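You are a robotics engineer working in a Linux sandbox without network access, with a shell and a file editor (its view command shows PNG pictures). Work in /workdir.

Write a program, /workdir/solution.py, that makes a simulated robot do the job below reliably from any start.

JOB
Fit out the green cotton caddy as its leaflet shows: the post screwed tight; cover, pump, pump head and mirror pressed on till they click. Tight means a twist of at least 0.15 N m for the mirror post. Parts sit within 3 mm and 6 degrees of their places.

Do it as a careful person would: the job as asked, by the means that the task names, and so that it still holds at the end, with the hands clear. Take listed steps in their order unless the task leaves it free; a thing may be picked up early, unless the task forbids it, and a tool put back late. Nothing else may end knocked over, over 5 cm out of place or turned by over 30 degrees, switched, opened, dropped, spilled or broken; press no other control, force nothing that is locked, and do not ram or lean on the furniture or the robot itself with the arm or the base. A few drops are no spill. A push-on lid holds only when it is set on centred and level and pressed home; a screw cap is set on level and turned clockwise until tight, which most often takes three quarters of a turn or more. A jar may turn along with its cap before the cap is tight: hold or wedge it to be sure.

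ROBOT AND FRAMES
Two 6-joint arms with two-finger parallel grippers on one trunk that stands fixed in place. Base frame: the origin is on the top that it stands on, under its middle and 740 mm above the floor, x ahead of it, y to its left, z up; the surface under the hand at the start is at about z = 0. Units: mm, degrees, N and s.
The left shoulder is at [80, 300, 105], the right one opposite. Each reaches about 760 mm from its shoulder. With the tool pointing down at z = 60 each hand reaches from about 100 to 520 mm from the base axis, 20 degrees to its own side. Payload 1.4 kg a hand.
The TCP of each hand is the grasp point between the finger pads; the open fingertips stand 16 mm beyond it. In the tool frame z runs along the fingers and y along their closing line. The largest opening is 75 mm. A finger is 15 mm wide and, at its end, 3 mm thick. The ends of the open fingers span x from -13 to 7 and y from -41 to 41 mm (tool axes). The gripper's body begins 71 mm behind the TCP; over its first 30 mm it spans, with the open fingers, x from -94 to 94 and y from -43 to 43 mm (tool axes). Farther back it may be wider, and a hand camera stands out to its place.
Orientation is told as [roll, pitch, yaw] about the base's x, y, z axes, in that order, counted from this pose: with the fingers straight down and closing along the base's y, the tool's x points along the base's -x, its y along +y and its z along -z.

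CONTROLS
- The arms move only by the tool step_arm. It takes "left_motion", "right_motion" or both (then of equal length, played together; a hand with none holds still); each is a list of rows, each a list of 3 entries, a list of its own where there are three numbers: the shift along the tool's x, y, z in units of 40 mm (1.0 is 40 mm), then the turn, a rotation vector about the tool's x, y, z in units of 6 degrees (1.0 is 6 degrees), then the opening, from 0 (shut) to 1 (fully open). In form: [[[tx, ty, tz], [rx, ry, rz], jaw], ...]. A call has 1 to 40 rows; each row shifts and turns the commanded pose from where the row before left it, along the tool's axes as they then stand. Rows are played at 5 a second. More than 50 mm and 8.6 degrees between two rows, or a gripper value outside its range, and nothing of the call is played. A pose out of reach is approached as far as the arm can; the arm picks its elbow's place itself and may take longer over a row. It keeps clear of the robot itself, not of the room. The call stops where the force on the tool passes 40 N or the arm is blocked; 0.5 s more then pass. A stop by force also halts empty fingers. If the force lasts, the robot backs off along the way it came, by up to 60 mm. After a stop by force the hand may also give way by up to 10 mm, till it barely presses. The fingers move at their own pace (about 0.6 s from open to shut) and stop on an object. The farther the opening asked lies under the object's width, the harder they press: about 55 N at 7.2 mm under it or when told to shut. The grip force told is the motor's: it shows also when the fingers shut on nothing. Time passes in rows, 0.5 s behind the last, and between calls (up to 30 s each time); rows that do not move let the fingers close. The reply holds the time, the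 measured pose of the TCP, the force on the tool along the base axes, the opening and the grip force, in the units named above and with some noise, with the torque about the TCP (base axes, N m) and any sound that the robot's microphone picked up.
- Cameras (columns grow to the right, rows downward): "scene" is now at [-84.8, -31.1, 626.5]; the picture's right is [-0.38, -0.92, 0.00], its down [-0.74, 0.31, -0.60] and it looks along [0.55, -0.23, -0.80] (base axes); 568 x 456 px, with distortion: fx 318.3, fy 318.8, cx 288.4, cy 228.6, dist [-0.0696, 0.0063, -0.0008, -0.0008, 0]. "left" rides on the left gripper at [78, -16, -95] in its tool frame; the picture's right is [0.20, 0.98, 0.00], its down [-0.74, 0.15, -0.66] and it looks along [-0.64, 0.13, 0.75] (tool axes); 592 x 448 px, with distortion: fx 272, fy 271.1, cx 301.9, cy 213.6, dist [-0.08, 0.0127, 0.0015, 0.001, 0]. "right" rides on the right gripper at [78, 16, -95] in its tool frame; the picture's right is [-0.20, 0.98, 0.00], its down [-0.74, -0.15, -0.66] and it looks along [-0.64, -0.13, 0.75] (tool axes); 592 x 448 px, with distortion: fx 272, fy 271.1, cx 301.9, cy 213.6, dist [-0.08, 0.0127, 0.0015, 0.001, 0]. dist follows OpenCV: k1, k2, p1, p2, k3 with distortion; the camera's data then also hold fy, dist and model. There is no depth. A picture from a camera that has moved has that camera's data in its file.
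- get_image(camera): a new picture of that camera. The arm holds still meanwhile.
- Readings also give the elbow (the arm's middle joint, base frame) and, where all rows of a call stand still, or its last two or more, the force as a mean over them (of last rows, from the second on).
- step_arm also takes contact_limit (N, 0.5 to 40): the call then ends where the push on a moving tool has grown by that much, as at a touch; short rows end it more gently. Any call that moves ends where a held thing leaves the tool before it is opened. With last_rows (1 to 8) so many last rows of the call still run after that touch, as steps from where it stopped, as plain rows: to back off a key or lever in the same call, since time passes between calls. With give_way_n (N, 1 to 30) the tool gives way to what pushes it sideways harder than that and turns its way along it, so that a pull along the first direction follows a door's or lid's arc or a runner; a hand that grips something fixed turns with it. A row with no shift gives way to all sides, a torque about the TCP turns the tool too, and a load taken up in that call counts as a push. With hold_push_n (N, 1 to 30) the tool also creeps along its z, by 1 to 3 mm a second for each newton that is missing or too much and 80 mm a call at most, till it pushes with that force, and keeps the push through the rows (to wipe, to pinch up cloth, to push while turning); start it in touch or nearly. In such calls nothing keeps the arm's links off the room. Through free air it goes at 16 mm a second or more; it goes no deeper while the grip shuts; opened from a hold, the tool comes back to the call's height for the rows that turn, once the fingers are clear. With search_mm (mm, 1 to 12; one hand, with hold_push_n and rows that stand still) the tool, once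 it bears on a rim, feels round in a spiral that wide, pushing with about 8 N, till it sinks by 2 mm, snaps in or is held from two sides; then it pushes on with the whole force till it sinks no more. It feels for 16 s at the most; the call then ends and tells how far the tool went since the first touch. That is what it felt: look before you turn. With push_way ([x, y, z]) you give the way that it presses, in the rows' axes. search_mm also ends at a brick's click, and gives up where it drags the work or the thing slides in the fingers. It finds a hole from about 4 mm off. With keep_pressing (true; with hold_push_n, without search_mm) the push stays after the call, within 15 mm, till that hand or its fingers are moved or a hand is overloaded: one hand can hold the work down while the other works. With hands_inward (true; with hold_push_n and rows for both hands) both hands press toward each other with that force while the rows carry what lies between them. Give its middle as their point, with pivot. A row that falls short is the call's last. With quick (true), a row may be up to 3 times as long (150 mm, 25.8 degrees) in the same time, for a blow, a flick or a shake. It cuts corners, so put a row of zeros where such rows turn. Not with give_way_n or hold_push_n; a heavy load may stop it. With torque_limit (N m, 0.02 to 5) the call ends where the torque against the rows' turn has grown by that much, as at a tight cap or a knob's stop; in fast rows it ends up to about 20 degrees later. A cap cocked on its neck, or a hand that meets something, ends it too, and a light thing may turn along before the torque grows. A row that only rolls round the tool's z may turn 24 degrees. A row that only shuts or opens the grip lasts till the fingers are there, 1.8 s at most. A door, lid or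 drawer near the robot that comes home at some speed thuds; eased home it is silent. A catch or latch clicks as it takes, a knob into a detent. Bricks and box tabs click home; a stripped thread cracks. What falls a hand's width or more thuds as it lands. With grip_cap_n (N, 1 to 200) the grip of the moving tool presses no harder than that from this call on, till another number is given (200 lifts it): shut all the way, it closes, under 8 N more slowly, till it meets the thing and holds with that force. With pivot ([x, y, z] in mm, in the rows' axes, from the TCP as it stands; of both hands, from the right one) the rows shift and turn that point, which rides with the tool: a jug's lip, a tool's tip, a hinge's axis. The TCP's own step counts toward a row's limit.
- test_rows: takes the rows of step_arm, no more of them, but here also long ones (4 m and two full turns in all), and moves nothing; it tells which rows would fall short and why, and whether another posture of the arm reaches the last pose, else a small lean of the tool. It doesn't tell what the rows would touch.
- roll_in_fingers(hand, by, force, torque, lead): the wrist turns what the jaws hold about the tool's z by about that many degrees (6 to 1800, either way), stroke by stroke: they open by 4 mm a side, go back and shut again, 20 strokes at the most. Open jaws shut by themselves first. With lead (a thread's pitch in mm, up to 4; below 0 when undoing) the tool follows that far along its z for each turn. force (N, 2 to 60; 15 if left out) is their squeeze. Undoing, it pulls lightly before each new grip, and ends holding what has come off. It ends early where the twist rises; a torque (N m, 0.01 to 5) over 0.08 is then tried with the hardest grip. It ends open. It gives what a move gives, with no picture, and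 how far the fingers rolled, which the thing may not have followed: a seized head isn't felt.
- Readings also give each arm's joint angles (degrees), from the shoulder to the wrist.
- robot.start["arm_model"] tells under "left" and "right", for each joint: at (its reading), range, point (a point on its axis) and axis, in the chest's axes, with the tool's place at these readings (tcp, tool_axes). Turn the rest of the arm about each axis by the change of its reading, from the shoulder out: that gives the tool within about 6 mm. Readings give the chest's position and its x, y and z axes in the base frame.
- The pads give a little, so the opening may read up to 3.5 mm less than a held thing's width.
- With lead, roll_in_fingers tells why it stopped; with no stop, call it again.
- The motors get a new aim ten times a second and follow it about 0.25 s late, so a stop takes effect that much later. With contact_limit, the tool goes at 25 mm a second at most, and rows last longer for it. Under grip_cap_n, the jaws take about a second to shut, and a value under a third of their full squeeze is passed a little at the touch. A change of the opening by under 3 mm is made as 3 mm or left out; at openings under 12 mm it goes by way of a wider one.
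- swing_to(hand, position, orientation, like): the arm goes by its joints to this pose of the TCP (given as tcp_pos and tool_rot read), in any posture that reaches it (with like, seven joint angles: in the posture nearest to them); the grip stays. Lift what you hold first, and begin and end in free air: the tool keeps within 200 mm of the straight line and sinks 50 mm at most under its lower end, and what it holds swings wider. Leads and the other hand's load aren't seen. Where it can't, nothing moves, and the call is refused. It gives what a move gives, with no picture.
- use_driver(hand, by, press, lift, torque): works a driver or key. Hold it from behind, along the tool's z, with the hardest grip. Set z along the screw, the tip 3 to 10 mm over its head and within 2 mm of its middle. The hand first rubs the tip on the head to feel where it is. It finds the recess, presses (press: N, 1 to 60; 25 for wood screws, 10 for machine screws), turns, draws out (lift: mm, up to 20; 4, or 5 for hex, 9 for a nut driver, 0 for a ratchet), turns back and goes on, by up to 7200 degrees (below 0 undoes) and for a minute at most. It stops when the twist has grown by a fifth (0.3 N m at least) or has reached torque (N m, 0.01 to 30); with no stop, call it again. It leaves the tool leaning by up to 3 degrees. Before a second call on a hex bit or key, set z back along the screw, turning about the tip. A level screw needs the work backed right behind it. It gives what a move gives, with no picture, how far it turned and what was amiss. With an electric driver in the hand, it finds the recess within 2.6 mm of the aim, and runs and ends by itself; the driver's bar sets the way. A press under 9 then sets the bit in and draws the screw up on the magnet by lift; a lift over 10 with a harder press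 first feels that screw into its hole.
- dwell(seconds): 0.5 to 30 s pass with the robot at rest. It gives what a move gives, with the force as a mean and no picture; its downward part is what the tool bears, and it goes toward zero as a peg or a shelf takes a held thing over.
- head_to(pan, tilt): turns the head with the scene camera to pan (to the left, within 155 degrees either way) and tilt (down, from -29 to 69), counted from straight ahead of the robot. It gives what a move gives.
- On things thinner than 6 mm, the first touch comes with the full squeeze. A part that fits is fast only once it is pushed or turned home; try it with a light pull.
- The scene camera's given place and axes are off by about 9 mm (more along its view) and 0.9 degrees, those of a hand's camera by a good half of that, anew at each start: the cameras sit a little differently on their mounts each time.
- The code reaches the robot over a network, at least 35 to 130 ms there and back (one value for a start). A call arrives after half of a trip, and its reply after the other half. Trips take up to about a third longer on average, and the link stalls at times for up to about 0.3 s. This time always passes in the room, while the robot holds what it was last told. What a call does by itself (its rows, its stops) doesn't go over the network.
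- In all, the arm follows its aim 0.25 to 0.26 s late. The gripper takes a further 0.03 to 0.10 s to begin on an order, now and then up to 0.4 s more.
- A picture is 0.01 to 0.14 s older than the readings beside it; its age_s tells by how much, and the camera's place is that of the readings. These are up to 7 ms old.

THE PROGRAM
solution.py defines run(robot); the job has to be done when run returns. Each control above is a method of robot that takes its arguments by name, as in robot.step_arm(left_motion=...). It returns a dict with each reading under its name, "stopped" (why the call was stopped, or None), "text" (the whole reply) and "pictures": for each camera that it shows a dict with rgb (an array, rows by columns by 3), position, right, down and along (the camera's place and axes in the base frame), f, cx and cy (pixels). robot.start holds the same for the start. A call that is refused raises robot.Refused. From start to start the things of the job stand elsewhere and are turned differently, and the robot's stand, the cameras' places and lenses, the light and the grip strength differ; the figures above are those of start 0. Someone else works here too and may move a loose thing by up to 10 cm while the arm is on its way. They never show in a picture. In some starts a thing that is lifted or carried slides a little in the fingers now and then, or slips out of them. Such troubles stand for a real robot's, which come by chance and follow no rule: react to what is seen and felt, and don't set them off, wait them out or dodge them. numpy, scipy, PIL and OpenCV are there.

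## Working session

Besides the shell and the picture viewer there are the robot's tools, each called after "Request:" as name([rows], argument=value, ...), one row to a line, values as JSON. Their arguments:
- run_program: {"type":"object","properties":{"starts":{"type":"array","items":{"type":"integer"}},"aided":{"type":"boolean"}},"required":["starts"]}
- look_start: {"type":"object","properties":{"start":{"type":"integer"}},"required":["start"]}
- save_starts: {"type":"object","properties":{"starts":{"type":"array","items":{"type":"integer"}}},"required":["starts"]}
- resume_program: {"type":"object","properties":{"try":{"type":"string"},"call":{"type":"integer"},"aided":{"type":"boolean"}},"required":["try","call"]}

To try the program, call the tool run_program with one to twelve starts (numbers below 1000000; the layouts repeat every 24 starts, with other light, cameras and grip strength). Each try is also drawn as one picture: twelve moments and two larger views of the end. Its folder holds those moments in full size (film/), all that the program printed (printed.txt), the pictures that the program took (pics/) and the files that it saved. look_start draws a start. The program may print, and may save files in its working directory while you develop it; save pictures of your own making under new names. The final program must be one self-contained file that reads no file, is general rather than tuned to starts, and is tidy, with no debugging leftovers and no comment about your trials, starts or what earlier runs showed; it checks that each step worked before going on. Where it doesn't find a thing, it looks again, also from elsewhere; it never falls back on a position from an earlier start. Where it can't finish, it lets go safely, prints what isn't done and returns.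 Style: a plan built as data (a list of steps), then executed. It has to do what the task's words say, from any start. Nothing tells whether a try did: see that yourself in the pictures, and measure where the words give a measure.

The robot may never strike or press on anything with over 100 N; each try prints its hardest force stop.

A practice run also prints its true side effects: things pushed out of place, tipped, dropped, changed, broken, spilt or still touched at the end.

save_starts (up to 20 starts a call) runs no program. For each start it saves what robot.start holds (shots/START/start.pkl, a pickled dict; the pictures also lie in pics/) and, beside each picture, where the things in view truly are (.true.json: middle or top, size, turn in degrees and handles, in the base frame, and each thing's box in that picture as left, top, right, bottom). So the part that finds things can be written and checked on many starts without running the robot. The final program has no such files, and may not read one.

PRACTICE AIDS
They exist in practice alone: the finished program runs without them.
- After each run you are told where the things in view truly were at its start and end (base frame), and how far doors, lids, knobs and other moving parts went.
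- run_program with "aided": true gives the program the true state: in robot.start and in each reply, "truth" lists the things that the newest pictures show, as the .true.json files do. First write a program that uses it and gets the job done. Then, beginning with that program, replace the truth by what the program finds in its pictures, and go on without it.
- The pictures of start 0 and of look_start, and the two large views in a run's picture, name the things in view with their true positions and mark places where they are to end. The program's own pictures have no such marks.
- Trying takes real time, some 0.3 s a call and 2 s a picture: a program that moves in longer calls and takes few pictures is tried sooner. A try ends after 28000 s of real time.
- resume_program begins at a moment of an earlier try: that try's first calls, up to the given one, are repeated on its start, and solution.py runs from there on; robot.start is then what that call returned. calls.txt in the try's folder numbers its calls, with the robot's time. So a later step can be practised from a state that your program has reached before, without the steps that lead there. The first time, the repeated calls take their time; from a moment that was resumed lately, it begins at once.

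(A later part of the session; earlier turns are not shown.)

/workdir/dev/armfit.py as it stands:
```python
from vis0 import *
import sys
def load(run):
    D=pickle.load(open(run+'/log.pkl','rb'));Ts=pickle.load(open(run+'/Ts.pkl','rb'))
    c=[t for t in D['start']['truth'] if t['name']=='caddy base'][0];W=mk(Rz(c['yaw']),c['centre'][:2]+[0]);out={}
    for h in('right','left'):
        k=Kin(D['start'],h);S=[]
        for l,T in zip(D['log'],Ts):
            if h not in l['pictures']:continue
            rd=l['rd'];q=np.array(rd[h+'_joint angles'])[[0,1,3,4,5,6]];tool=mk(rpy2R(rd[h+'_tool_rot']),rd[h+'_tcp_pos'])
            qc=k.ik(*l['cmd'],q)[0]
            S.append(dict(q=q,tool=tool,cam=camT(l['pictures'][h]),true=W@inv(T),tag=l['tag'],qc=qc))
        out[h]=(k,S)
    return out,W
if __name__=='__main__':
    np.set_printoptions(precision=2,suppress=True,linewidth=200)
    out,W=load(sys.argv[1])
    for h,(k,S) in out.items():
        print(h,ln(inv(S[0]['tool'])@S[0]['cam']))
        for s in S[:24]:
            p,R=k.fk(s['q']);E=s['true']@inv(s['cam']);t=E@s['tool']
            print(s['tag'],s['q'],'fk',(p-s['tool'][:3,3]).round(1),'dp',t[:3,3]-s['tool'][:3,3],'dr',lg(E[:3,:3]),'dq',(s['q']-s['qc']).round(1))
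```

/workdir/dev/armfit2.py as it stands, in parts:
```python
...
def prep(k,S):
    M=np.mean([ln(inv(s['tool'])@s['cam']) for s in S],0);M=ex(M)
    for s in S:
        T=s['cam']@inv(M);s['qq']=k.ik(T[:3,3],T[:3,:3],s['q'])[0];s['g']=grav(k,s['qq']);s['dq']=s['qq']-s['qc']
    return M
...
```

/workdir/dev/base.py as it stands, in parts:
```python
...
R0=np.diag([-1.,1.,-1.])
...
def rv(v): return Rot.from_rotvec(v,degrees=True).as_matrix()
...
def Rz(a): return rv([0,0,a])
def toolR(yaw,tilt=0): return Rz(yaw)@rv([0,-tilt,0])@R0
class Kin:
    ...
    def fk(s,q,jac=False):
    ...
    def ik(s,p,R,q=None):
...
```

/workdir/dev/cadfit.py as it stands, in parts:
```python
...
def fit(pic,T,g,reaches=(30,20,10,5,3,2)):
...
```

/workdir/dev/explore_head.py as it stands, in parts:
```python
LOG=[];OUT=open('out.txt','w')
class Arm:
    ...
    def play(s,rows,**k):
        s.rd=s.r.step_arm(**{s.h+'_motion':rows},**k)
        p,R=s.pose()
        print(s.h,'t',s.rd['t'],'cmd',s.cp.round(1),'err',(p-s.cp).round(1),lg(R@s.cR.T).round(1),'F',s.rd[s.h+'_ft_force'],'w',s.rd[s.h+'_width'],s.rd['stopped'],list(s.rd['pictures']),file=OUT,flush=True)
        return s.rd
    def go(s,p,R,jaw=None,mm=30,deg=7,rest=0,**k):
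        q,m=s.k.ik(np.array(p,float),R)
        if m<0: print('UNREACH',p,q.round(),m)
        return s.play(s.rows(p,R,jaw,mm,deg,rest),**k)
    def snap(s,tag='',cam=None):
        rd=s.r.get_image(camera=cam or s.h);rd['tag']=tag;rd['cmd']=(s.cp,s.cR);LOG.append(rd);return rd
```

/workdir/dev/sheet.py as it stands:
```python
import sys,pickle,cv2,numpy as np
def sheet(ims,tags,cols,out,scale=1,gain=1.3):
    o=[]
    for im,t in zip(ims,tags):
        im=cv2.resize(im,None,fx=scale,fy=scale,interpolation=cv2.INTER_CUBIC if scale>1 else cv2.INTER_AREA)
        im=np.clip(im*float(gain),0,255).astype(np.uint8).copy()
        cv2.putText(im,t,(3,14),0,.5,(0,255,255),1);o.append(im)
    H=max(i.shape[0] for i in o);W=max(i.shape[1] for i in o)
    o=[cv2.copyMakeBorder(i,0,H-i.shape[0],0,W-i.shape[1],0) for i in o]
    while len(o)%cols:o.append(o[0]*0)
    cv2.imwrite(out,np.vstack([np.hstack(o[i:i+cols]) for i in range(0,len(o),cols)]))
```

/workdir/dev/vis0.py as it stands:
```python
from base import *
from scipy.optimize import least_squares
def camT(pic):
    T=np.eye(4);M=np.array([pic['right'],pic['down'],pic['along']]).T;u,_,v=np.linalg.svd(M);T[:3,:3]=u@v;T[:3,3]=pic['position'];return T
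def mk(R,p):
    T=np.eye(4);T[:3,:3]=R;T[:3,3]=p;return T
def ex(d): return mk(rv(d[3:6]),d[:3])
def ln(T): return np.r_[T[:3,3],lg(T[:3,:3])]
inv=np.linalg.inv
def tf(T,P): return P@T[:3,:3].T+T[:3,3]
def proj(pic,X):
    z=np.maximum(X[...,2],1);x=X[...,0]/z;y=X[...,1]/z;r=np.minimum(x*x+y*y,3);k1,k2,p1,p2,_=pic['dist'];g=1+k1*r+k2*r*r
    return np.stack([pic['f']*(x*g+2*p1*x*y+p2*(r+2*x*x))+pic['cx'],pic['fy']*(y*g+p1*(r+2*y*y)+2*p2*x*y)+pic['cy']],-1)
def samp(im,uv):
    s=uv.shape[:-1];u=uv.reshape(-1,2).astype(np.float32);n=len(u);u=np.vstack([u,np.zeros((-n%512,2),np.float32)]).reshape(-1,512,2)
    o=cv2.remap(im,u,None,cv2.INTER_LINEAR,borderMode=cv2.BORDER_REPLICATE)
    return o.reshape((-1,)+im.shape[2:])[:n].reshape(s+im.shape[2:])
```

```bash
cd /workdir; cat > dev/e3.py <<'E'
def run(robot):
    T={t['name']:t for t in robot.start['truth']}
    c=T['caddy base'];C=np.array(c['centre']);rng=np.random.default_rng(int(C[0]))
    R=Arm(robot,'right');L=Arm(robot,'left');EX=[]
    for A in (R,L):
        A.go(A.cp+[0,0,15],A.cR,1)
        A.go(A.cp+[20,0,70],toolR(0,25),1)
    home={R:[330,-380,230],L:[330,380,230]}
    R.go(home[R],toolR(0,25));L.go(home[L],toolR(0,25))
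    band=np.array([.3,.65,-.5,.33,.42,.33])*1.3
    def settle(A,p,M):
        q=A.k.ik(p,M)[0];rows=A.rows(p,M)
        for a in [3,-2.6,2.2,-1.9,1.6,-1.4,1.2,-1,.8,-.6,.4,0]: rows+=A.rows(*A.k.fk(q+a*band),mm=49,deg=8.5)
        return rows
    def shot(A,tag,cam=None):
        rd=A.snap(tag,cam);rd['rd']=dict(A.rd);rd.pop('truth');rd['rd'].pop('truth');return rd
    for A in (R,L):
        n=0;b=A.k.pt[0]
        while n<26:
            p=np.array([rng.uniform(150,500),C[1]+rng.uniform(-250,250),rng.uniform(125,210)])
            if p[1]<-200 and p[2]<165: continue
            if np.hypot(*(p-b)[:2])<200: continue
            az=np.degrees(np.arctan2(*(p-b)[[1,0]]))
            M=Rz(az)@rv([rng.uniform(-20,20),-rng.uniform(0,40),0])@Rz(rng.uniform(-100,100))@R0
            if A.k.ik(p,M)[1]<5: continue
            cam=p+M@[78,0,-95];al=M@[-.64,0,.75];dn=M@[-.75,0,-.64];ri=M[:,1];ok=True
            for s in (-110,110):
                X=C+Rz(c['yaw'])@[s,0,0]-cam;x,y=X@ri/(X@al),X@dn/(X@al)
                if X@al<50 or abs(x)>1.05 or y<-.8 or y>.15: ok=False
            if not ok or cam[2]<160: continue
            keep=A.cp,A.cR
            rows=settle(A,p,M)
            if len(rows)>40 or 'every row' not in robot.test_rows(**{A.h+'_motion':rows})['text']: A.cp,A.cR=keep;continue
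            A.play(rows);shot(A,'cal');n+=1
        for j in (0,.25,.5,1):
            A.go(A.cp,A.cR,j,rest=4);shot(A,'jaw');EX.append(LOG.pop())
        A.go(home[A],toolR(0,25))
    if abs(C[0]-237)<1:
        L.play(settle(L,np.array([300,150,215.]),toolR(-75,45)))
        R.go([330,-200,200],toolR(0,20))
        for yaw,tilt in [(-60,0),(-30,0),(0,0),(30,0),(60,0),(90,0),(120,0),(140,0),(90,30),(90,55),(45,40),(0,35)]:
            p=np.array([310,-20,140 if tilt==0 else 190.]);M=toolR(yaw,tilt);R.go(p,M);R.play(settle(R,p,M));shot(R,'grip','left');EX.append(LOG.pop())
    pickle.dump(dict(log=LOG,ex=EX,start=robot.start),open('log.pkl','wb'))
E
cat dev/base.py dev/explore_head.py dev/e3.py > solution.py
```

```text
(no output)
```

Request:
run_program(starts=[3,0,7,9], aided=true)

```text
start 3: the program ran to its end; ended at 364 s after 221 calls; force stops 0; side effects: none; picture: runs/007_start3/film.png
truly, at the start (base frame, mm): caddy base middle [237.0, -49.0, 16.0], turned -83.0 degrees; ring dish middle [376.0, -159.0, 7.0], turned -88.0 degrees; pad tube middle [300.0, 147.0, 39.0], turned -96.0 degrees; bud pot middle [461.0, 9.0, 20.0], turned -109.0 degrees; toner bottle middle [514.0, 163.0, 35.0], turned -128.0 degrees; cotton pad stack middle [188.0, 221.0, 15.0], turned -119.0 degrees; cotton pad stack middle [358.0, 230.0, 15.0], turned -95.0 degrees; cotton bud bundle middle [470.0, 92.0, 36.0], turned -90.0 degrees; tube lid middle [391.0, 96.0, 14.0], turned -79.0 degrees; face brush middle [291.0, -337.0, 78.0], turned -83.0 degrees; cream spatula middle [341.0, -331.0, 68.0], turned 7.0 degrees; mirror post middle [317.0, -247.0, 49.0], turned -70.0 degrees; toner pump middle [241.0, -343.0, 39.0], turned -83.0 degrees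; bud cover middle [469.0, -152.0, 27.0], turned -94.0 degrees; pump head middle [458.0, -268.0, 11.0], turned -93.0 degrees; swivel mirror middle [397.0, -324.0, 84.0], turned -83.0 degrees
truly, at the end (base frame, mm): caddy base middle [237.0, -49.0, 16.0], turned -83.0 degrees; ring dish middle [376.0, -159.0, 7.0], turned -88.0 degrees; pad tube middle [300.0, 147.0, 39.0], turned -96.0 degrees; bud pot middle [461.0, 9.0, 20.0], turned -109.0 degrees; toner bottle middle [514.0, 163.0, 35.0], turned -128.0 degrees; cotton pad stack middle [188.0, 221.0, 15.0], turned -119.0 degrees; cotton pad stack middle [358.0, 230.0, 15.0], turned -95.0 degrees; cotton bud bundle middle [470.0, 92.0, 36.0], turned -90.0 degrees; tube lid middle [391.0, 96.0, 14.0], turned -79.0 degrees; face brush middle [291.0, -337.0, 78.0], turned -83.0 degrees; cream spatula middle [341.0, -331.0, 68.0], turned 7.0 degrees; mirror post middle [317.0, -247.0, 49.0], turned -70.0 degrees; toner pump middle [241.0, -343.0, 39.0], turned -83.0 degrees; bud cover middle [469.0, -152.0, 27.0], turned -94.0 degrees; pump head middle [458.0, -268.0, 11.0], turned -93.0 degrees; swivel mirror middle [397.0, -324.0, 84.0], turned -83.0 degrees
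UNREACH [310 -20 140] [46. 35. 55. 90. 90. 16.] -1.88036455856205
UNREACH [310 -20 140] [ 49.  36.  54.  90.  90. -11.] -2.1080266554155997
UNREACH [310 -20 140] [ 52.  33.  59.  88.  90. -38.] -0.368545209466987

start 0: the program ran to its end; ended at 302 s after 180 calls; force stops 0; side effects: none; picture: runs/007_start0/film.png
truly, at the start (base frame, mm): caddy base middle [257.0, -157.0, 16.0], turned -101.0 degrees; ring dish middle [370.0, -285.0, 7.0], turned -92.0 degrees; pad tube middle [263.0, 45.0, 39.0], turned -94.0 degrees; bud pot middle [414.0, -132.0, 20.0], turned -55.0 degrees; toner bottle middle [484.0, 115.0, 35.0], turned -83.0 degrees; cotton pad stack middle [222.0, 144.0, 15.0], turned -63.0 degrees; cotton pad stack middle [377.0, 137.0, 15.0], turned -98.0 degrees; cotton bud bundle middle [477.0, -35.0, 36.0], turned -128.0 degrees; tube lid middle [388.0, 21.0, 14.0], turned -83.0 degrees; face brush middle [313.0, -406.0, 78.0], turned -105.0 degrees; cream spatula middle [361.0, -419.0, 68.0], turned -15.0 degrees; mirror post middle [373.0, -213.0, 49.0], turned -81.0 degrees; toner pump middle [264.0, -392.0, 39.0], turned -105.0 degrees; bud cover middle [465.0, -240.0, 27.0], turned -98.0 degrees; pump head middle [479.0, -308.0, 11.0], turned -89.0 degrees; swivel mirror middle [416.0, -434.0, 84.0], turned -105.0 degrees
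truly, at the end (base frame, mm): caddy base middle [257.0, -157.0, 16.0], turned -101.0 degrees; ring dish middle [370.0, -285.0, 7.0], turned -92.0 degrees; pad tube middle [263.0, 45.0, 39.0], turned -94.0 degrees; bud pot middle [414.0, -132.0, 20.0], turned -55.0 degrees; toner bottle middle [484.0, 115.0, 35.0], turned -83.0 degrees; cotton pad stack middle [222.0, 144.0, 15.0], turned -63.0 degrees; cotton pad stack middle [377.0, 137.0, 15.0], turned -98.0 degrees; cotton bud bundle middle [477.0, -35.0, 36.0], turned -128.0 degrees; tube lid middle [388.0, 21.0, 14.0], turned -83.0 degrees; face brush middle [313.0, -406.0, 78.0], turned -105.0 degrees; cream spatula middle [361.0, -419.0, 68.0], turned -15.0 degrees; mirror post middle [373.0, -213.0, 49.0], turned -81.0 degrees; toner pump middle [264.0, -392.0, 39.0], turned -105.0 degrees; bud cover middle [465.0, -240.0, 27.0], turned -98.0 degrees; pump head middle [479.0, -308.0, 11.0], turned -89.0 degrees; swivel mirror middle [416.0, -434.0, 84.0], turned -105.0 degrees

start 7: the program ran to its end; ended at 301 s after 180 calls; force stops 0; side effects: none; picture: runs/007_start7/film.png
truly, at the start (base frame, mm): caddy base middle [280.0, -47.0, 16.0], turned -93.0 degrees; ring dish middle [385.0, -96.0, 7.0], turned -119.0 degrees; pad tube middle [201.0, 173.0, 39.0], turned -59.0 degrees; bud pot middle [440.0, -2.0, 20.0], turned -96.0 degrees; toner bottle middle [478.0, 171.0, 35.0], turned -71.0 degrees; cotton pad stack middle [295.0, 228.0, 15.0], turned -71.0 degrees; cotton pad stack middle [379.0, 225.0, 15.0], turned -64.0 degrees; cotton bud bundle middle [488.0, 81.0, 36.0], turned -101.0 degrees; tube lid middle [387.0, 109.0, 14.0], turned -124.0 degrees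; face brush middle [378.0, -303.0, 78.0], turned -108.0 degrees; cream spatula middle [425.0, -319.0, 68.0], turned -18.0 degrees; mirror post middle [174.0, -223.0, 49.0], turned -109.0 degrees; toner pump middle [330.0, -288.0, 39.0], turned -108.0 degrees; bud cover middle [472.0, -105.0, 27.0], turned -87.0 degrees; pump head middle [381.0, -191.0, 11.0], turned -115.0 degrees; swivel mirror middle [480.0, -336.0, 84.0], turned -108.0 degrees
truly, at the end (base frame, mm): caddy base middle [280.0, -47.0, 16.0], turned -93.0 degrees; ring dish middle [385.0, -96.0, 7.0], turned -119.0 degrees; pad tube middle [201.0, 173.0, 39.0], turned -59.0 degrees; bud pot middle [440.0, -2.0, 20.0], turned -96.0 degrees; toner bottle middle [478.0, 171.0, 35.0], turned -71.0 degrees; cotton pad stack middle [295.0, 228.0, 15.0], turned -71.0 degrees; cotton pad stack middle [379.0, 225.0, 15.0], turned -64.0 degrees; cotton bud bundle middle [488.0, 81.0, 36.0], turned -101.0 degrees; tube lid middle [387.0, 109.0, 14.0], turned -124.0 degrees; face brush middle [378.0, -303.0, 78.0], turned -108.0 degrees; cream spatula middle [425.0, -319.0, 68.0], turned -18.0 degrees; mirror post middle [174.0, -223.0, 49.0], turned -109.0 degrees; toner pump middle [330.0, -288.0, 39.0], turned -108.0 degrees; bud cover middle [472.0, -105.0, 27.0], turned -87.0 degrees; pump head middle [381.0, -191.0, 11.0], turned -115.0 degrees; swivel mirror middle [480.0, -336.0, 84.0], turned -108.0 degrees

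start 9: the program ran to its end; ended at 297 s after 181 calls; force stops 0; side effects: none; picture: runs/007_start9/film.png
truly, at the start (base frame, mm): caddy base middle [289.0, -153.0, 16.0], turned -88.0 degrees; ring dish middle [323.0, -340.0, 7.0], turned -97.0 degrees; pad tube middle [286.0, 49.0, 39.0], turned -88.0 degrees; bud pot middle [451.0, -154.0, 20.0], turned -85.0 degrees; toner bottle middle [452.0, 73.0, 35.0], turned -102.0 degrees; cotton pad stack middle [214.0, 132.0, 15.0], turned -61.0 degrees; cotton pad stack middle [343.0, 137.0, 15.0], turned -99.0 degrees; cotton bud bundle middle [472.0, -50.0, 36.0], turned -85.0 degrees; tube lid middle [373.0, 40.0, 14.0], turned -85.0 degrees; cream spatula middle [300.0, -434.0, 68.0], turned 6.0 degrees; mirror post middle [226.0, -340.0, 49.0], turned -65.0 degrees; toner pump middle [200.0, -445.0, 39.0], turned -84.0 degrees; bud cover middle [457.0, -229.0, 27.0], turned -93.0 degrees; pump head middle [408.0, -320.0, 11.0], turned -57.0 degrees; swivel mirror middle [356.0, -428.0, 84.0], turned -84.0 degrees; drawer divider middle [411.0, 276.0, 17.0], turned -90.0 degrees
truly, at the end (base frame, mm): caddy base middle [289.0, -153.0, 16.0], turned -88.0 degrees; ring dish middle [323.0, -340.0, 7.0], turned -97.0 degrees; pad tube middle [286.0, 49.0, 39.0], turned -88.0 degrees; bud pot middle [451.0, -154.0, 20.0], turned -85.0 degrees; toner bottle middle [452.0, 73.0, 35.0], turned -102.0 degrees; cotton pad stack middle [214.0, 132.0, 15.0], turned -61.0 degrees; cotton pad stack middle [343.0, 137.0, 15.0], turned -99.0 degrees; cotton bud bundle middle [472.0, -50.0, 36.0], turned -85.0 degrees; tube lid middle [373.0, 40.0, 14.0], turned -85.0 degrees; face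 brush middle [250.0, -439.0, 78.0], turned -84.0 degrees; cream spatula middle [300.0, -434.0, 68.0], turned 6.0 degrees; mirror post middle [226.0, -340.0, 49.0], turned -65.0 degrees; toner pump middle [200.0, -445.0, 39.0], turned -84.0 degrees; bud cover middle [457.0, -229.0, 27.0], turned -93.0 degrees; pump head middle [408.0, -320.0, 11.0], turned -57.0 degrees; swivel mirror middle [356.0, -428.0, 84.0], turned -84.0 degrees
```

```bash
cd /workdir; for r in runs/007*; do python3 dev/cadfit.py $r | tail -3 | head -1 | cut -c1-900; done
```

```text
{'H': 16.37, 'rc': 12.93, 'tx': -97.1, 'tr': 29.86, 'px': -27.99, 'pr': 27.82, 'bx': 34.07, 'bw': 20.84, 'hx': 79.15, 'hy': -27.95, 'hr': 6.11, 'lx': 114.11, 'ly': -27.95, 'lw': 7.01, 'lh': 2.36, 'tf': 3.75, 'pf': 3.84, 'bf': 4.02, 'wy': -0.09, 'Ht': 17.23, 'tw': 43.0, 'bw2': 42.71}
{'H': 16.72, 'rc': 13.02, 'tx': -96.95, 'tr': 29.91, 'px': -27.84, 'pr': 27.84, 'bx': 34.25, 'bw': 20.91, 'hx': 79.36, 'hy': -28.03, 'hr': 6.1, 'lx': 114.34, 'ly': -28.07, 'lw': 6.95, 'lh': 2.32, 'tf': 4.17, 'pf': 4.19, 'bf': 4.28, 'wy': -0.09, 'Ht': 17.61, 'tw': 42.99, 'bw2': 42.5}
{'H': 16.47, 'rc': 12.98, 'tx': -97.05, 'tr': 29.8, 'px': -27.95, 'pr': 27.78, 'bx': 34.12, 'bw': 20.87, 'hx': 79.15, 'hy': -28.04, 'hr': 6.15, 'lx': 114.2, 'ly': -28.05, 'lw': 7.14, 'lh': 2.3, 'tf': 4.02, 'pf': 4.03, 'bf': 4.08, 'wy': -0.07, 'Ht': 17.33, 'tw': 43.0, 'bw2': 42.64}
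{'H': 16.16, 'rc': 12.88, 'tx': -97.11, 'tr': 29.82, 'px': -28.12, 'pr': 27.77, 'bx': 33.9, 'bw': 20.81, 'hx': 79.0, 'hy': -27.87, 'hr': 6.03, 'lx': 114.18, 'ly': -27.87, 'lw': 6.9, 'lh': 2.38, 'tf': 3.62, 'pf': 3.7, 'bf': 3.81, 'wy': -0.05, 'Ht': 17.01, 'tw': 42.94, 'bw2': 42.77}
```

```bash
cd /workdir; cat > dev/armfit3.py <<'E'
from armfit2 import *
def fkb(k,Q):
    R=np.tile(np.eye(3),(len(Q),1,1));t=np.zeros((len(Q),3))
    for i in range(6):
        Ri=Rot.from_rotvec(np.radians(Q[:,i:i+1]-k.at[i])*k.ax[i]).as_matrix()
        t=t+np.einsum('nij,nj->ni',R,k.pt[i]-Ri@k.pt[i]);R=R@Ri
    return R@k.tcp+t,R@k.R
def run(k,S,M,use,verbose=False,comp0=np.zeros(6)):
    sizes=dict(off=6,mount=6,xy=2,z=1,tilt=2,comp=6,gain=6,gp=6,ecc=12,scale=1);sig=dict(off=3,mount=np.array([4,4,4,.6,.6,.6]),xy=15,z=8,tilt=1,comp=1,gain=.02,gp=1,ecc=1,scale=.01)
    Q=np.array([s['qq'] for s in S]);G=np.array([s['g'] for s in S]);TT=np.array([s['true'] for s in S]);C=np.array([260,-100,16.]);ref=np.array([tf(inv(T),C) for T in TT])
    def un(x):
        o={};i=0
        for n,m in sizes.items():
            if n in use:o[n]=x[i:i+m];i+=m
            else:o[n]=np.zeros(m)
        return o
    def res(x,raw=False):
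        o=un(x);MM=M@ex(o['mount']);B=rv([*o['tilt'],0])
        p,R=fkb(k,Q+o['off']+(o['comp']+comp0)*G+o['gain']*(Q-k.at)+o['gp']*np.tanh(G/.03)+o['ecc'][:6]*np.sin(np.radians(Q))+o['ecc'][6:]*np.cos(np.radians(Q)))
        p=(p-k.pt[0])@B.T+k.pt[0]+np.r_[o['xy'],o['z']];R=B@R
        p=p+R@MM[:3,3];R=R@MM[:3,:3]
        r=np.c_[np.einsum('nij,nj->ni',R,ref*(1+o['scale']))+p-C,Rot.from_matrix(R@TT[:,:3,:3].transpose(0,2,1)).as_rotvec(degrees=True)*3]
        if raw:return r
        return np.r_[r.ravel(),np.concatenate([o[n]/sig[n]*.3 for n in use])]
    f=least_squares(res,np.zeros(sum(sizes[n] for n in use)),loss='soft_l1',f_scale=.7,max_nfev=40,x_scale='jac');r=res(f.x,True)
    print('  ',use[2:],'sd',np.median(abs(r),0)*1.48/[1,1,1,3,3,3],'cost %.1f'%f.cost)
    if verbose: print('       ',' '.join(f'{n} {un(f.x)[n]*(100 if n in ("gain","scale") else 1)}' for n in use))
    return un(f.x),r
if __name__=='__main__':
  for rn in sys.argv[1:]:
    out,W=load(rn)
    for h,(k,S) in out.items():
        M=prep(k,S)
        E=np.array([ln(inv(s['cam'])@s['true']) for s in S]);S=[s for s,e in zip(S,E) if abs(e-np.median(E,0))[3:].max()<3];print(rn,h,len(S),ln(M))
        b=['off','mount','xy','z']
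        run(k,S,M,b)
        run(k,S,M,b+['comp'],1)
        for e in ['tilt','gain','gp','ecc','scale']: run(k,S,M,b+['comp',e])
E
time python3 dev/armfit3.py runs/007*
```

```text
runs/007_start0 right 20 [ 78.13  16.15 -94.52 -29.49 -36.27  96.89]
   ['xy', 'z'] sd [0.44 0.74 0.64 0.24 0.24 0.07] cost 19.5
   ['xy', 'z', 'comp'] sd [0.47 0.47 0.54 0.22 0.24 0.07] cost 15.8
        off [ 1.16 -0.16  0.69  0.46  2.52 -1.82] mount [  1.93  -1.54 -15.48  -0.62   0.16  -0.11] xy [4.79 3.23] z [-4.72] comp [ 0.    0.07 -0.08 -0.23 -0.7   1.63]
   ['xy', 'z', 'comp', 'tilt'] sd [0.19 0.38 0.21 0.09 0.08 0.06] cost 5.8
   ['xy', 'z', 'comp', 'gain'] sd [0.32 0.58 0.68 0.19 0.24 0.1 ] cost 13.9
   ['xy', 'z', 'comp', 'gp'] sd [0.34 0.52 0.67 0.21 0.25 0.09] cost 13.5
   ['xy', 'z', 'comp', 'ecc'] sd [0.34 0.5  0.66 0.19 0.25 0.12] cost 13.3
   ['xy', 'z', 'comp', 'scale'] sd [0.51 0.47 0.52 0.21 0.25 0.07] cost 15.6
runs/007_start0 left 19 [ 77.89 -16.05 -94.25 -34.33 -28.01  74.75]
   ['xy', 'z'] sd [0.4  0.65 1.17 0.17 0.37 0.17] cost 22.4
   ['xy', 'z', 'comp'] sd [0.38 0.59 1.32 0.24 0.29 0.19] cost 20.7
        off [ 0.08  0.06  6.21  0.97  2.74 -4.74] mount [-0.54  0.19  5.94  0.02 -0.03  0.2 ] xy [ 3.44 -8.85] z [-5.8] comp [-0.   -0.03 -0.95  0.79 -0.38 -0.27]
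   ['xy', 'z', 'comp', 'tilt'] sd [0.3  0.68 0.42 0.09 0.09 0.09] cost 7.2
   ['xy', 'z', 'comp', 'gain'] sd [0.32 0.57 1.11 0.19 0.22 0.11] cost 19.5
   ['xy', 'z', 'comp', 'gp'] sd [0.34 0.59 1.33 0.19 0.29 0.21] cost 20.6
   ['xy', 'z', 'comp', 'ecc'] sd [0.27 0.44 0.93 0.16 0.19 0.14] cost 18.6
   ['xy', 'z', 'comp', 'scale'] sd [0.38 0.58 1.33 0.24 0.29 0.19] cost 20.7
runs/007_start3 right 16 [ 77.71  16.26 -94.33 -29.52 -36.26  96.83]
   ['xy', 'z'] sd [0.19 0.39 0.32 0.12 0.13 0.08] cost 41.6
   ['xy', 'z', 'comp'] sd [0.18 0.42 0.32 0.12 0.12 0.08] cost 41.6
        off [ 0.48 -0.21  0.43  4.47  1.07 -0.34] mount [-6.11  3.09 -3.35  0.19 -0.33  0.03] xy [17.14 -0.52] z [-7.69] comp [-0.   -0.01 -0.11  0.06 -0.08  0.23]
   ['xy', 'z', 'comp', 'tilt'] sd [0.19 0.38 0.25 0.1  0.12 0.09] cost 40.8
   ['xy', 'z', 'comp', 'gain'] sd [0.19 0.4  0.23 0.1  0.12 0.09] cost 41.3
   ['xy', 'z', 'comp', 'gp'] sd [0.22 0.35 0.32 0.13 0.11 0.09] cost 41.4
   ['xy', 'z', 'comp', 'ecc'] sd [0.19 0.36 0.27 0.12 0.11 0.08] cost 41.1
   ['xy', 'z', 'comp', 'scale'] sd [0.19 0.42 0.28 0.12 0.12 0.08] cost 41.5
runs/007_start3 left 12 [ 79.66 -16.67 -92.75 -34.34 -27.95  74.69]
   ['xy', 'z'] sd [0.42 0.74 0.95 0.15 0.21 0.08] cost 9.4
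   ['xy', 'z', 'comp'] sd [0.38 0.5  0.81 0.09 0.12 0.09] cost 8.5
        off [-0.55 -0.12  0.43  3.42 -1.41 -0.67] mount [-3.76  9.84 -6.    0.51 -0.19  0.08] xy [16.1   1.03] z [-5.29] comp [ 0.   -0.   -0.01  0.41  0.49  0.17]
   ['xy', 'z', 'comp', 'tilt'] sd [0.24 0.48 0.57 0.16 0.06 0.08] cost 5.0
   ['xy', 'z', 'comp', 'gain'] sd [0.3  0.68 0.73 0.06 0.08 0.1 ] cost 7.8
   ['xy', 'z', 'comp', 'gp'] sd [0.37 0.47 0.8  0.1  0.11 0.09] cost 8.4
   ['xy', 'z', 'comp', 'ecc'] sd [0.23 0.63 0.56 0.07 0.07 0.11] cost 7.3
   ['xy', 'z', 'comp', 'scale'] sd [0.39 0.51 0.81 0.1  0.12 0.09] cost 8.5
runs/007_start7 right 23 [ 77.9   16.48 -94.48 -29.49 -36.27  96.7 ]
   ['xy', 'z'] sd [0.39 0.47 0.37 0.16 0.18 0.13] cost 11.6
   ['xy', 'z', 'comp'] sd [0.33 0.51 0.48 0.13 0.2  0.12] cost 10.8
        off [-0.03 -0.46  0.3   1.34 -1.52  3.3 ] mount [-1.4  -0.48 -4.03  0.03 -0.04  0.2 ] xy [ 8.3  -4.48] z [-3.2] comp [-0.    0.04  0.02  0.16  0.39 -0.2 ]
   ['xy', 'z', 'comp', 'tilt'] sd [0.28 0.32 0.48 0.09 0.13 0.08] cost 6.6
   ['xy', 'z', 'comp', 'gain'] sd [0.32 0.56 0.41 0.14 0.18 0.12] cost 10.3
   ['xy', 'z', 'comp', 'gp'] sd [0.25 0.4  0.45 0.12 0.17 0.11] cost 10.3
   ['xy', 'z', 'comp', 'ecc'] sd [0.32 0.32 0.4  0.15 0.18 0.1 ] cost 9.5
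   ['xy', 'z', 'comp', 'scale'] sd [0.33 0.51 0.45 0.14 0.21 0.12] cost 10.8
runs/007_start7 left 26 [ 77.8  -16.31 -94.29 -34.43 -27.99  74.63]
   ['xy', 'z'] sd [0.36 0.39 0.66 0.14 0.32 0.11] cost 26.7
   ['xy', 'z', 'comp'] sd [0.48 0.5  0.69 0.11 0.29 0.09] cost 24.3
        off [-0.66 -0.11 -0.15  0.82 -0.46  2.  ] mount [-2.26  0.51 -7.61 -0.11  0.35  0.36] xy [-2.84 -0.65] z [-6.11] comp [ 0.    0.05 -0.08  0.25  0.71 -0.19]
   ['xy', 'z', 'comp', 'tilt'] sd [0.38 0.22 0.42 0.1  0.13 0.07] cost 13.5
   ['xy', 'z', 'comp', 'gain'] sd [0.38 0.47 0.75 0.14 0.29 0.09] cost 23.4
   ['xy', 'z', 'comp', 'gp'] sd [0.25 0.54 0.73 0.13 0.32 0.09] cost 24.0
   ['xy', 'z', 'comp', 'ecc'] sd [0.39 0.49 0.82 0.12 0.26 0.1 ] cost 22.4
   ['xy', 'z', 'comp', 'scale'] sd [0.47 0.5  0.69 0.11 0.29 0.09] cost 24.3
runs/007_start9 right 26 [ 77.66  16.01 -94.34 -29.5  -36.29  96.81]
   ['xy', 'z'] sd [0.26 0.38 0.64 0.15 0.28 0.12] cost 19.8
   ['xy', 'z', 'comp'] sd [0.31 0.48 0.38 0.25 0.22 0.16] cost 17.4
        off [ 0.56 -0.06 -1.72 -0.96  0.4  -2.96] mount [-3.64  0.45 -1.52 -0.34  0.07  0.13] xy [-2.73  1.7 ] z [-4.27] comp [-0.    0.04  0.32 -0.36 -0.69  0.88]
   ['xy', 'z', 'comp', 'tilt'] sd [0.24 0.3  0.24 0.15 0.09 0.12] cost 9.3
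   ['xy', 'z', 'comp', 'gain'] sd [0.31 0.44 0.46 0.2  0.23 0.17] cost 16.7
   ['xy', 'z', 'comp', 'gp'] sd [0.39 0.47 0.45 0.21 0.23 0.15] cost 16.7
   ['xy', 'z', 'comp', 'ecc'] sd [0.31 0.36 0.49 0.24 0.21 0.15] cost 15.7
   ['xy', 'z', 'comp', 'scale'] sd [0.38 0.48 0.56 0.21 0.25 0.16] cost 16.7
runs/007_start9 left 26 [ 78.11 -16.53 -94.5  -34.38 -28.    74.72]
   ['xy', 'z'] sd [0.62 0.59 1.58 0.14 0.3  0.11] cost 31.7
   ['xy', 'z', 'comp'] sd [0.54 0.57 1.37 0.14 0.28 0.12] cost 30.5
        off [-1.02  0.44  2.07 -1.94 -1.34  0.69] mount [-0.26  2.53 -6.2  -0.57  0.53  0.44] xy [-9.38 -0.07] z [-1.03] comp [-0.    0.03 -0.29  0.37  0.12  0.27]
   ['xy', 'z', 'comp', 'tilt'] sd [0.57 0.49 0.6  0.08 0.1  0.07] cost 13.1
   ['xy', 'z', 'comp', 'gain'] sd [0.63 0.43 1.52 0.12 0.27 0.13] cost 27.2
   ['xy', 'z', 'comp', 'gp'] sd [0.48 0.55 1.37 0.14 0.29 0.14] cost 30.4
   ['xy', 'z', 'comp', 'ecc'] sd [0.49 0.43 1.37 0.12 0.26 0.14] cost 26.4
   ['xy', 'z', 'comp', 'scale'] sd [0.57 0.45 1.32 0.15 0.29 0.12] cost 30.3
real	0m7.798s
user	0m7.830s
sys	0m0.156s
```

```bash
cd /workdir; cat > dev/armfit4.py <<'E'
from armfit3 import *
import cadfit
def predict(k,S,M,o,comp0=0):
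    Q=np.array([s['qq'] for s in S]);G=np.array([s['g'] for s in S]);B=rv([*o['tilt'],0])
    p,R=fkb(k,Q+o['off']+(o['comp']+comp0)*G);p=(p-k.pt[0])@B.T+k.pt[0]+np.r_[o['xy'],o['z']];R=B@R
    return [mk(a,b)@M@ex(o['mount']) for a,b in zip(R,p)]
ALL=[]
import io,contextlib
for rn in sys.argv[1:]:
    out,W=load(rn);D=pickle.load(open(rn+'/log.pkl','rb'))
    for h,(k,S) in out.items():
        M=prep(k,S);pics=[l['pictures'][h] for l in D['log'] if h in l['pictures']]
        E=np.array([ln(inv(s['cam'])@s['true']) for s in S]);S1=[s for s,e in zip(S,E) if abs(e-np.median(E,0))[3:].max()<3]
        with contextlib.redirect_stdout(io.StringIO()): o,_=run(k,S1,M,['off','mount','xy','z','tilt'])
        for s,p,T in zip(S,pics,predict(k,S,M,o)):
            f=cadfit.fit(p,inv(T)@W,cadfit.G0,(8,5,3,2,2));s['true']=W@inv(f[0]);s['n']=f[1].sum();s['pic']=p
        S=[s for s in S if s['n']>170];ALL.append((rn,h,k,S,M,W));print(rn,h,len(S))
        b=['off','mount','xy','z','tilt']
        run(k,S,M,b);run(k,S,M,b+['comp'],1)
        for e in ['gp','scale']: o,_=run(k,S,M,b+['comp',e]);print('              ',o[e]*(100 if e=='scale' else 1))
for a in ALL:
    for s in a[3]:s['pic'].pop('F')
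pickle.dump(ALL,open('dev/cal.pkl','wb'))
E
time python3 dev/armfit4.py runs/007* runs/005_start2
```

```text
runs/007_start0 right 26
   ['xy', 'z', 'tilt'] sd [0.31 0.3  0.3  0.17 0.07 0.08] cost 12.0
   ['xy', 'z', 'tilt', 'comp'] sd [0.31 0.28 0.22 0.11 0.11 0.08] cost 10.2
        off [ 1.1   0.86  0.39  0.27  2.36 -1.78] mount [  2.2   -1.87 -10.97  -0.05   0.11  -0.16] xy [3.63 2.9 ] z [-2.57] tilt [ 0.32 -1.41] comp [ 0.    0.05 -0.04  0.16  0.71 -0.25]
   ['xy', 'z', 'tilt', 'comp', 'gp'] sd [0.18 0.32 0.26 0.13 0.11 0.07] cost 9.0
               [-0.    0.21  0.08  0.01  0.03 -0.04]
   ['xy', 'z', 'tilt', 'comp', 'scale'] sd [0.32 0.29 0.22 0.11 0.11 0.08] cost 10.2
               [-0.03]
runs/007_start0 left 25
   ['xy', 'z', 'tilt'] sd [0.42 0.47 0.5  0.12 0.18 0.13] cost 11.4
   ['xy', 'z', 'tilt', 'comp'] sd [0.44 0.5  0.52 0.1  0.12 0.1 ] cost 10.3
        off [ 0.11  0.16  0.08  2.25  2.29 -4.53] mount [ 1.2  -3.25  8.78 -0.13 -0.18 -0.04] xy [ 4.39 -7.75] z [-6.69] tilt [ 0.06 -1.12] comp [ 0.    0.03 -0.04  0.33  0.6   0.9 ]
   ['xy', 'z', 'tilt', 'comp', 'gp'] sd [0.46 0.47 0.54 0.13 0.1  0.09] cost 10.0
               [ 0.    0.03 -0.01  0.22 -0.01  0.22]
   ['xy', 'z', 'tilt', 'comp', 'scale'] sd [0.45 0.55 0.54 0.09 0.12 0.1 ] cost 10.3
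               [-0.14]
runs/007_start3 right 23
   ['xy', 'z', 'tilt'] sd [0.26 0.43 0.21 0.09 0.12 0.09] cost 9.8
   ['xy', 'z', 'tilt', 'comp'] sd [0.28 0.49 0.23 0.07 0.13 0.08] cost 9.4
        off [ 0.51  0.32  0.47  3.95  1.18 -0.28] mount [-5.94  3.58 -2.42  0.54 -0.37 -0.  ] xy [17.15  0.05] z [-5.86] tilt [ 0.63 -0.6 ] comp [-0.    0.02 -0.03  0.2   0.6   0.12]
   ['xy', 'z', 'tilt', 'comp', 'gp'] sd [0.26 0.3  0.26 0.06 0.14 0.08] cost 8.8
               [0.   0.03 0.04 0.36 0.1  0.04]
   ['xy', 'z', 'tilt', 'comp', 'scale'] sd [0.29 0.5  0.23 0.07 0.13 0.08] cost 9.4
               [0.02]
runs/007_start3 left 26
   ['xy', 'z', 'tilt'] sd [0.53 0.41 0.49 0.08 0.2  0.11] cost 15.9
   ['xy', 'z', 'tilt', 'comp'] sd [0.44 0.53 0.38 0.1  0.15 0.08] cost 14.3
        off [-0.6  -0.28 -0.09  3.47 -1.88 -0.63] mount [-3.51  9.28 -4.75  0.57 -0.23  0.04] xy [17.56  2.27] z [-4.38] tilt [ 0.28 -0.45] comp [-0.    0.03  0.12  0.16  0.76  0.55]
   ['xy', 'z', 'tilt', 'comp', 'gp'] sd [0.47 0.51 0.35 0.1  0.16 0.07] cost 14.2
               [ 0.   -0.02 -0.    0.32  0.03  0.1 ]
   ['xy', 'z', 'tilt', 'comp', 'scale'] sd [0.33 0.53 0.39 0.09 0.15 0.08] cost 14.1
               [0.31]
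runs/007_start7 right 26
   ['xy', 'z', 'tilt'] sd [0.31 0.26 0.34 0.16 0.09 0.09] cost 10.5
   ['xy', 'z', 'tilt', 'comp'] sd [0.28 0.29 0.4  0.1  0.1  0.09] cost 7.8
        off [-0.04 -0.14  0.23  1.42 -1.77  3.36] mount [-1.45 -1.24 -2.75  0.13 -0.03  0.21] xy [ 9.34 -4.99] z [-3.45] tilt [ 0.1  -0.68] comp [ 0.    0.05  0.01  0.36  1.19 -0.5 ]
   ['xy', 'z', 'tilt', 'comp', 'gp'] sd [0.31 0.25 0.38 0.09 0.12 0.07] cost 7.3
               [-0.   -0.01  0.02  0.14  0.08 -0.09]
   ['xy', 'z', 'tilt', 'comp', 'scale'] sd [0.28 0.28 0.38 0.1  0.11 0.09] cost 7.8
               [-0.04]
runs/007_start7 left 26
   ['xy', 'z', 'tilt'] sd [0.42 0.3  0.4  0.14 0.17 0.08] cost 17.8
   ['xy', 'z', 'tilt', 'comp'] sd [0.37 0.25 0.37 0.12 0.15 0.07] cost 15.0
        off [-0.67  0.48  0.64  0.25 -0.88  2.15] mount [-2.16 -0.3  -6.2  -0.03  0.36  0.35] xy [-1.95  0.76] z [-3.2] tilt [-0.04 -0.87] comp [-0.    0.04 -0.15  0.45  1.08  0.16]
   ['xy', 'z', 'tilt', 'comp', 'gp'] sd [0.29 0.22 0.41 0.13 0.15 0.07] cost 14.3
               [-0.    0.04  0.08  0.02  0.11  0.02]
   ['xy', 'z', 'tilt', 'comp', 'scale'] sd [0.31 0.23 0.34 0.13 0.16 0.07] cost 15.0
               [-0.14]
runs/007_start9 right 24
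   ['xy', 'z', 'tilt'] sd [0.23 0.29 0.22 0.13 0.1  0.09] cost 6.9
   ['xy', 'z', 'tilt', 'comp'] sd [0.24 0.29 0.21 0.11 0.08 0.09] cost 6.0
        off [ 0.52  0.23  0.04 -1.4   0.19 -2.97] mount [-3.84 -0.68  0.76 -0.05  0.13  0.19] xy [-2.15  1.1 ] z [-1.91] tilt [ 0.05 -0.94] comp [ 0.    0.04  0.07  0.14  0.88 -0.11]
   ['xy', 'z', 'tilt', 'comp', 'gp'] sd [0.25 0.24 0.21 0.11 0.09 0.09] cost 5.9
               [ 0.    0.02  0.01  0.15  0.05 -0.04]
   ['xy', 'z', 'tilt', 'comp', 'scale'] sd [0.23 0.3  0.24 0.1  0.08 0.1 ] cost 5.8
               [0.34]
runs/007_start9 left 26
   ['xy', 'z', 'tilt'] sd [0.61 0.46 0.55 0.09 0.19 0.08] cost 16.1
   ['xy', 'z', 'tilt', 'comp'] sd [0.53 0.61 0.65 0.09 0.14 0.05] cost 14.5
        off [-1.11  0.84  1.   -1.84 -2.    0.9 ] mount [ 0.33  1.08 -4.62 -0.55  0.51  0.37] xy [-7.96  1.09] z [-0.08] tilt [ 0.1  -1.14] comp [-0.    0.03 -0.14  0.51  0.93  0.91]
   ['xy', 'z', 'tilt', 'comp', 'gp'] sd [0.46 0.6  0.56 0.09 0.14 0.06] cost 14.1
               [-0.    0.09  0.1  -0.18  0.06  0.19]
   ['xy', 'z', 'tilt', 'comp', 'scale'] sd [0.51 0.48 0.62 0.1  0.13 0.06] cost 13.6
               [-0.47]
runs/005_start2 right 44
   ['xy', 'z', 'tilt'] sd [0.47 0.65 0.48 0.12 0.16 0.22] cost 29.0
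   ['xy', 'z', 'tilt', 'comp'] sd [0.53 0.62 0.41 0.1  0.15 0.22] cost 26.7
        off [ 0.74 -0.66 -0.05  3.65  2.3  -0.66] mount [ 1.29 -2.37 -7.92  0.08  0.22  0.05] xy [15.11  3.94] z [-6.8] tilt [ 0.12 -0.28] comp [-0.    0.06 -0.    0.3   1.06  0.34]
   ['xy', 'z', 'tilt', 'comp', 'gp'] sd [0.52 0.59 0.41 0.1  0.13 0.21] cost 26.7
               [ 0.   -0.07 -0.01  0.35 -0.02  0.07]
   ['xy', 'z', 'tilt', 'comp', 'scale'] sd [0.53 0.62 0.4  0.11 0.15 0.22] cost 26.7
               [-0.]
runs/005_start2 left 40
   ['xy', 'z', 'tilt'] sd [1.03 0.55 0.4  0.17 0.15 0.19] cost 32.2
   ['xy', 'z', 'tilt', 'comp'] sd [1.12 0.71 0.36 0.11 0.11 0.18] cost 27.7
        off [-0.85 -0.34  0.45  4.21 -1.05 -3.11] mount [ 8.06 -0.59 -3.52  0.4   0.3   0.03] xy [16.99 -2.33] z [-4.33] tilt [ 0.01 -0.65] comp [-0.    0.06 -0.01  0.45  1.39 -0.06]
   ['xy', 'z', 'tilt', 'comp', 'gp'] sd [1.11 0.71 0.36 0.11 0.11 0.18] cost 27.7
               [-0.   -0.03  0.04  0.38  0.01 -0.01]
   ['xy', 'z', 'tilt', 'comp', 'scale'] sd [1.13 0.71 0.36 0.11 0.11 0.18] cost 27.7
               [0.01]
real	0m17.434s
user	0m15.678s
sys	0m1.944s
```

```bash
cd /workdir; python3 - <<'E'
import sys; sys.path.insert(0,'dev')
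from sheet import *
D=pickle.load(open('runs/007_start3/log.pkl','rb'));E=D['ex']
G=[e for e in E if e['tag']=='grip'];J=[e for e in E if e['tag']=='jaw']
sheet([g['pictures']['left']['rgb'][::-1,::-1,::-1][60:360,170:430] for g in G],[str(i) for i in range(12)],4,'v/a.png',1.7,2.2)
print([(j['rd']['right_width'],j['rd']['left_width']) for j in J])
sheet([list(g['pictures'].values())[0]['rgb'][150:,:,::-1] for g in [J[0],J[2],J[3],J[7]]],[str(i) for i in range(12)],2,'v/b.png',1.5,2.2)
E
```

```text
[(0.0, 74.9), (19.1, 74.9), (37.1, 74.9), (74.9, 74.9), (74.9, 0.0), (74.9, 19.1), (74.9, 37.1), (74.9, 74.9)]
```

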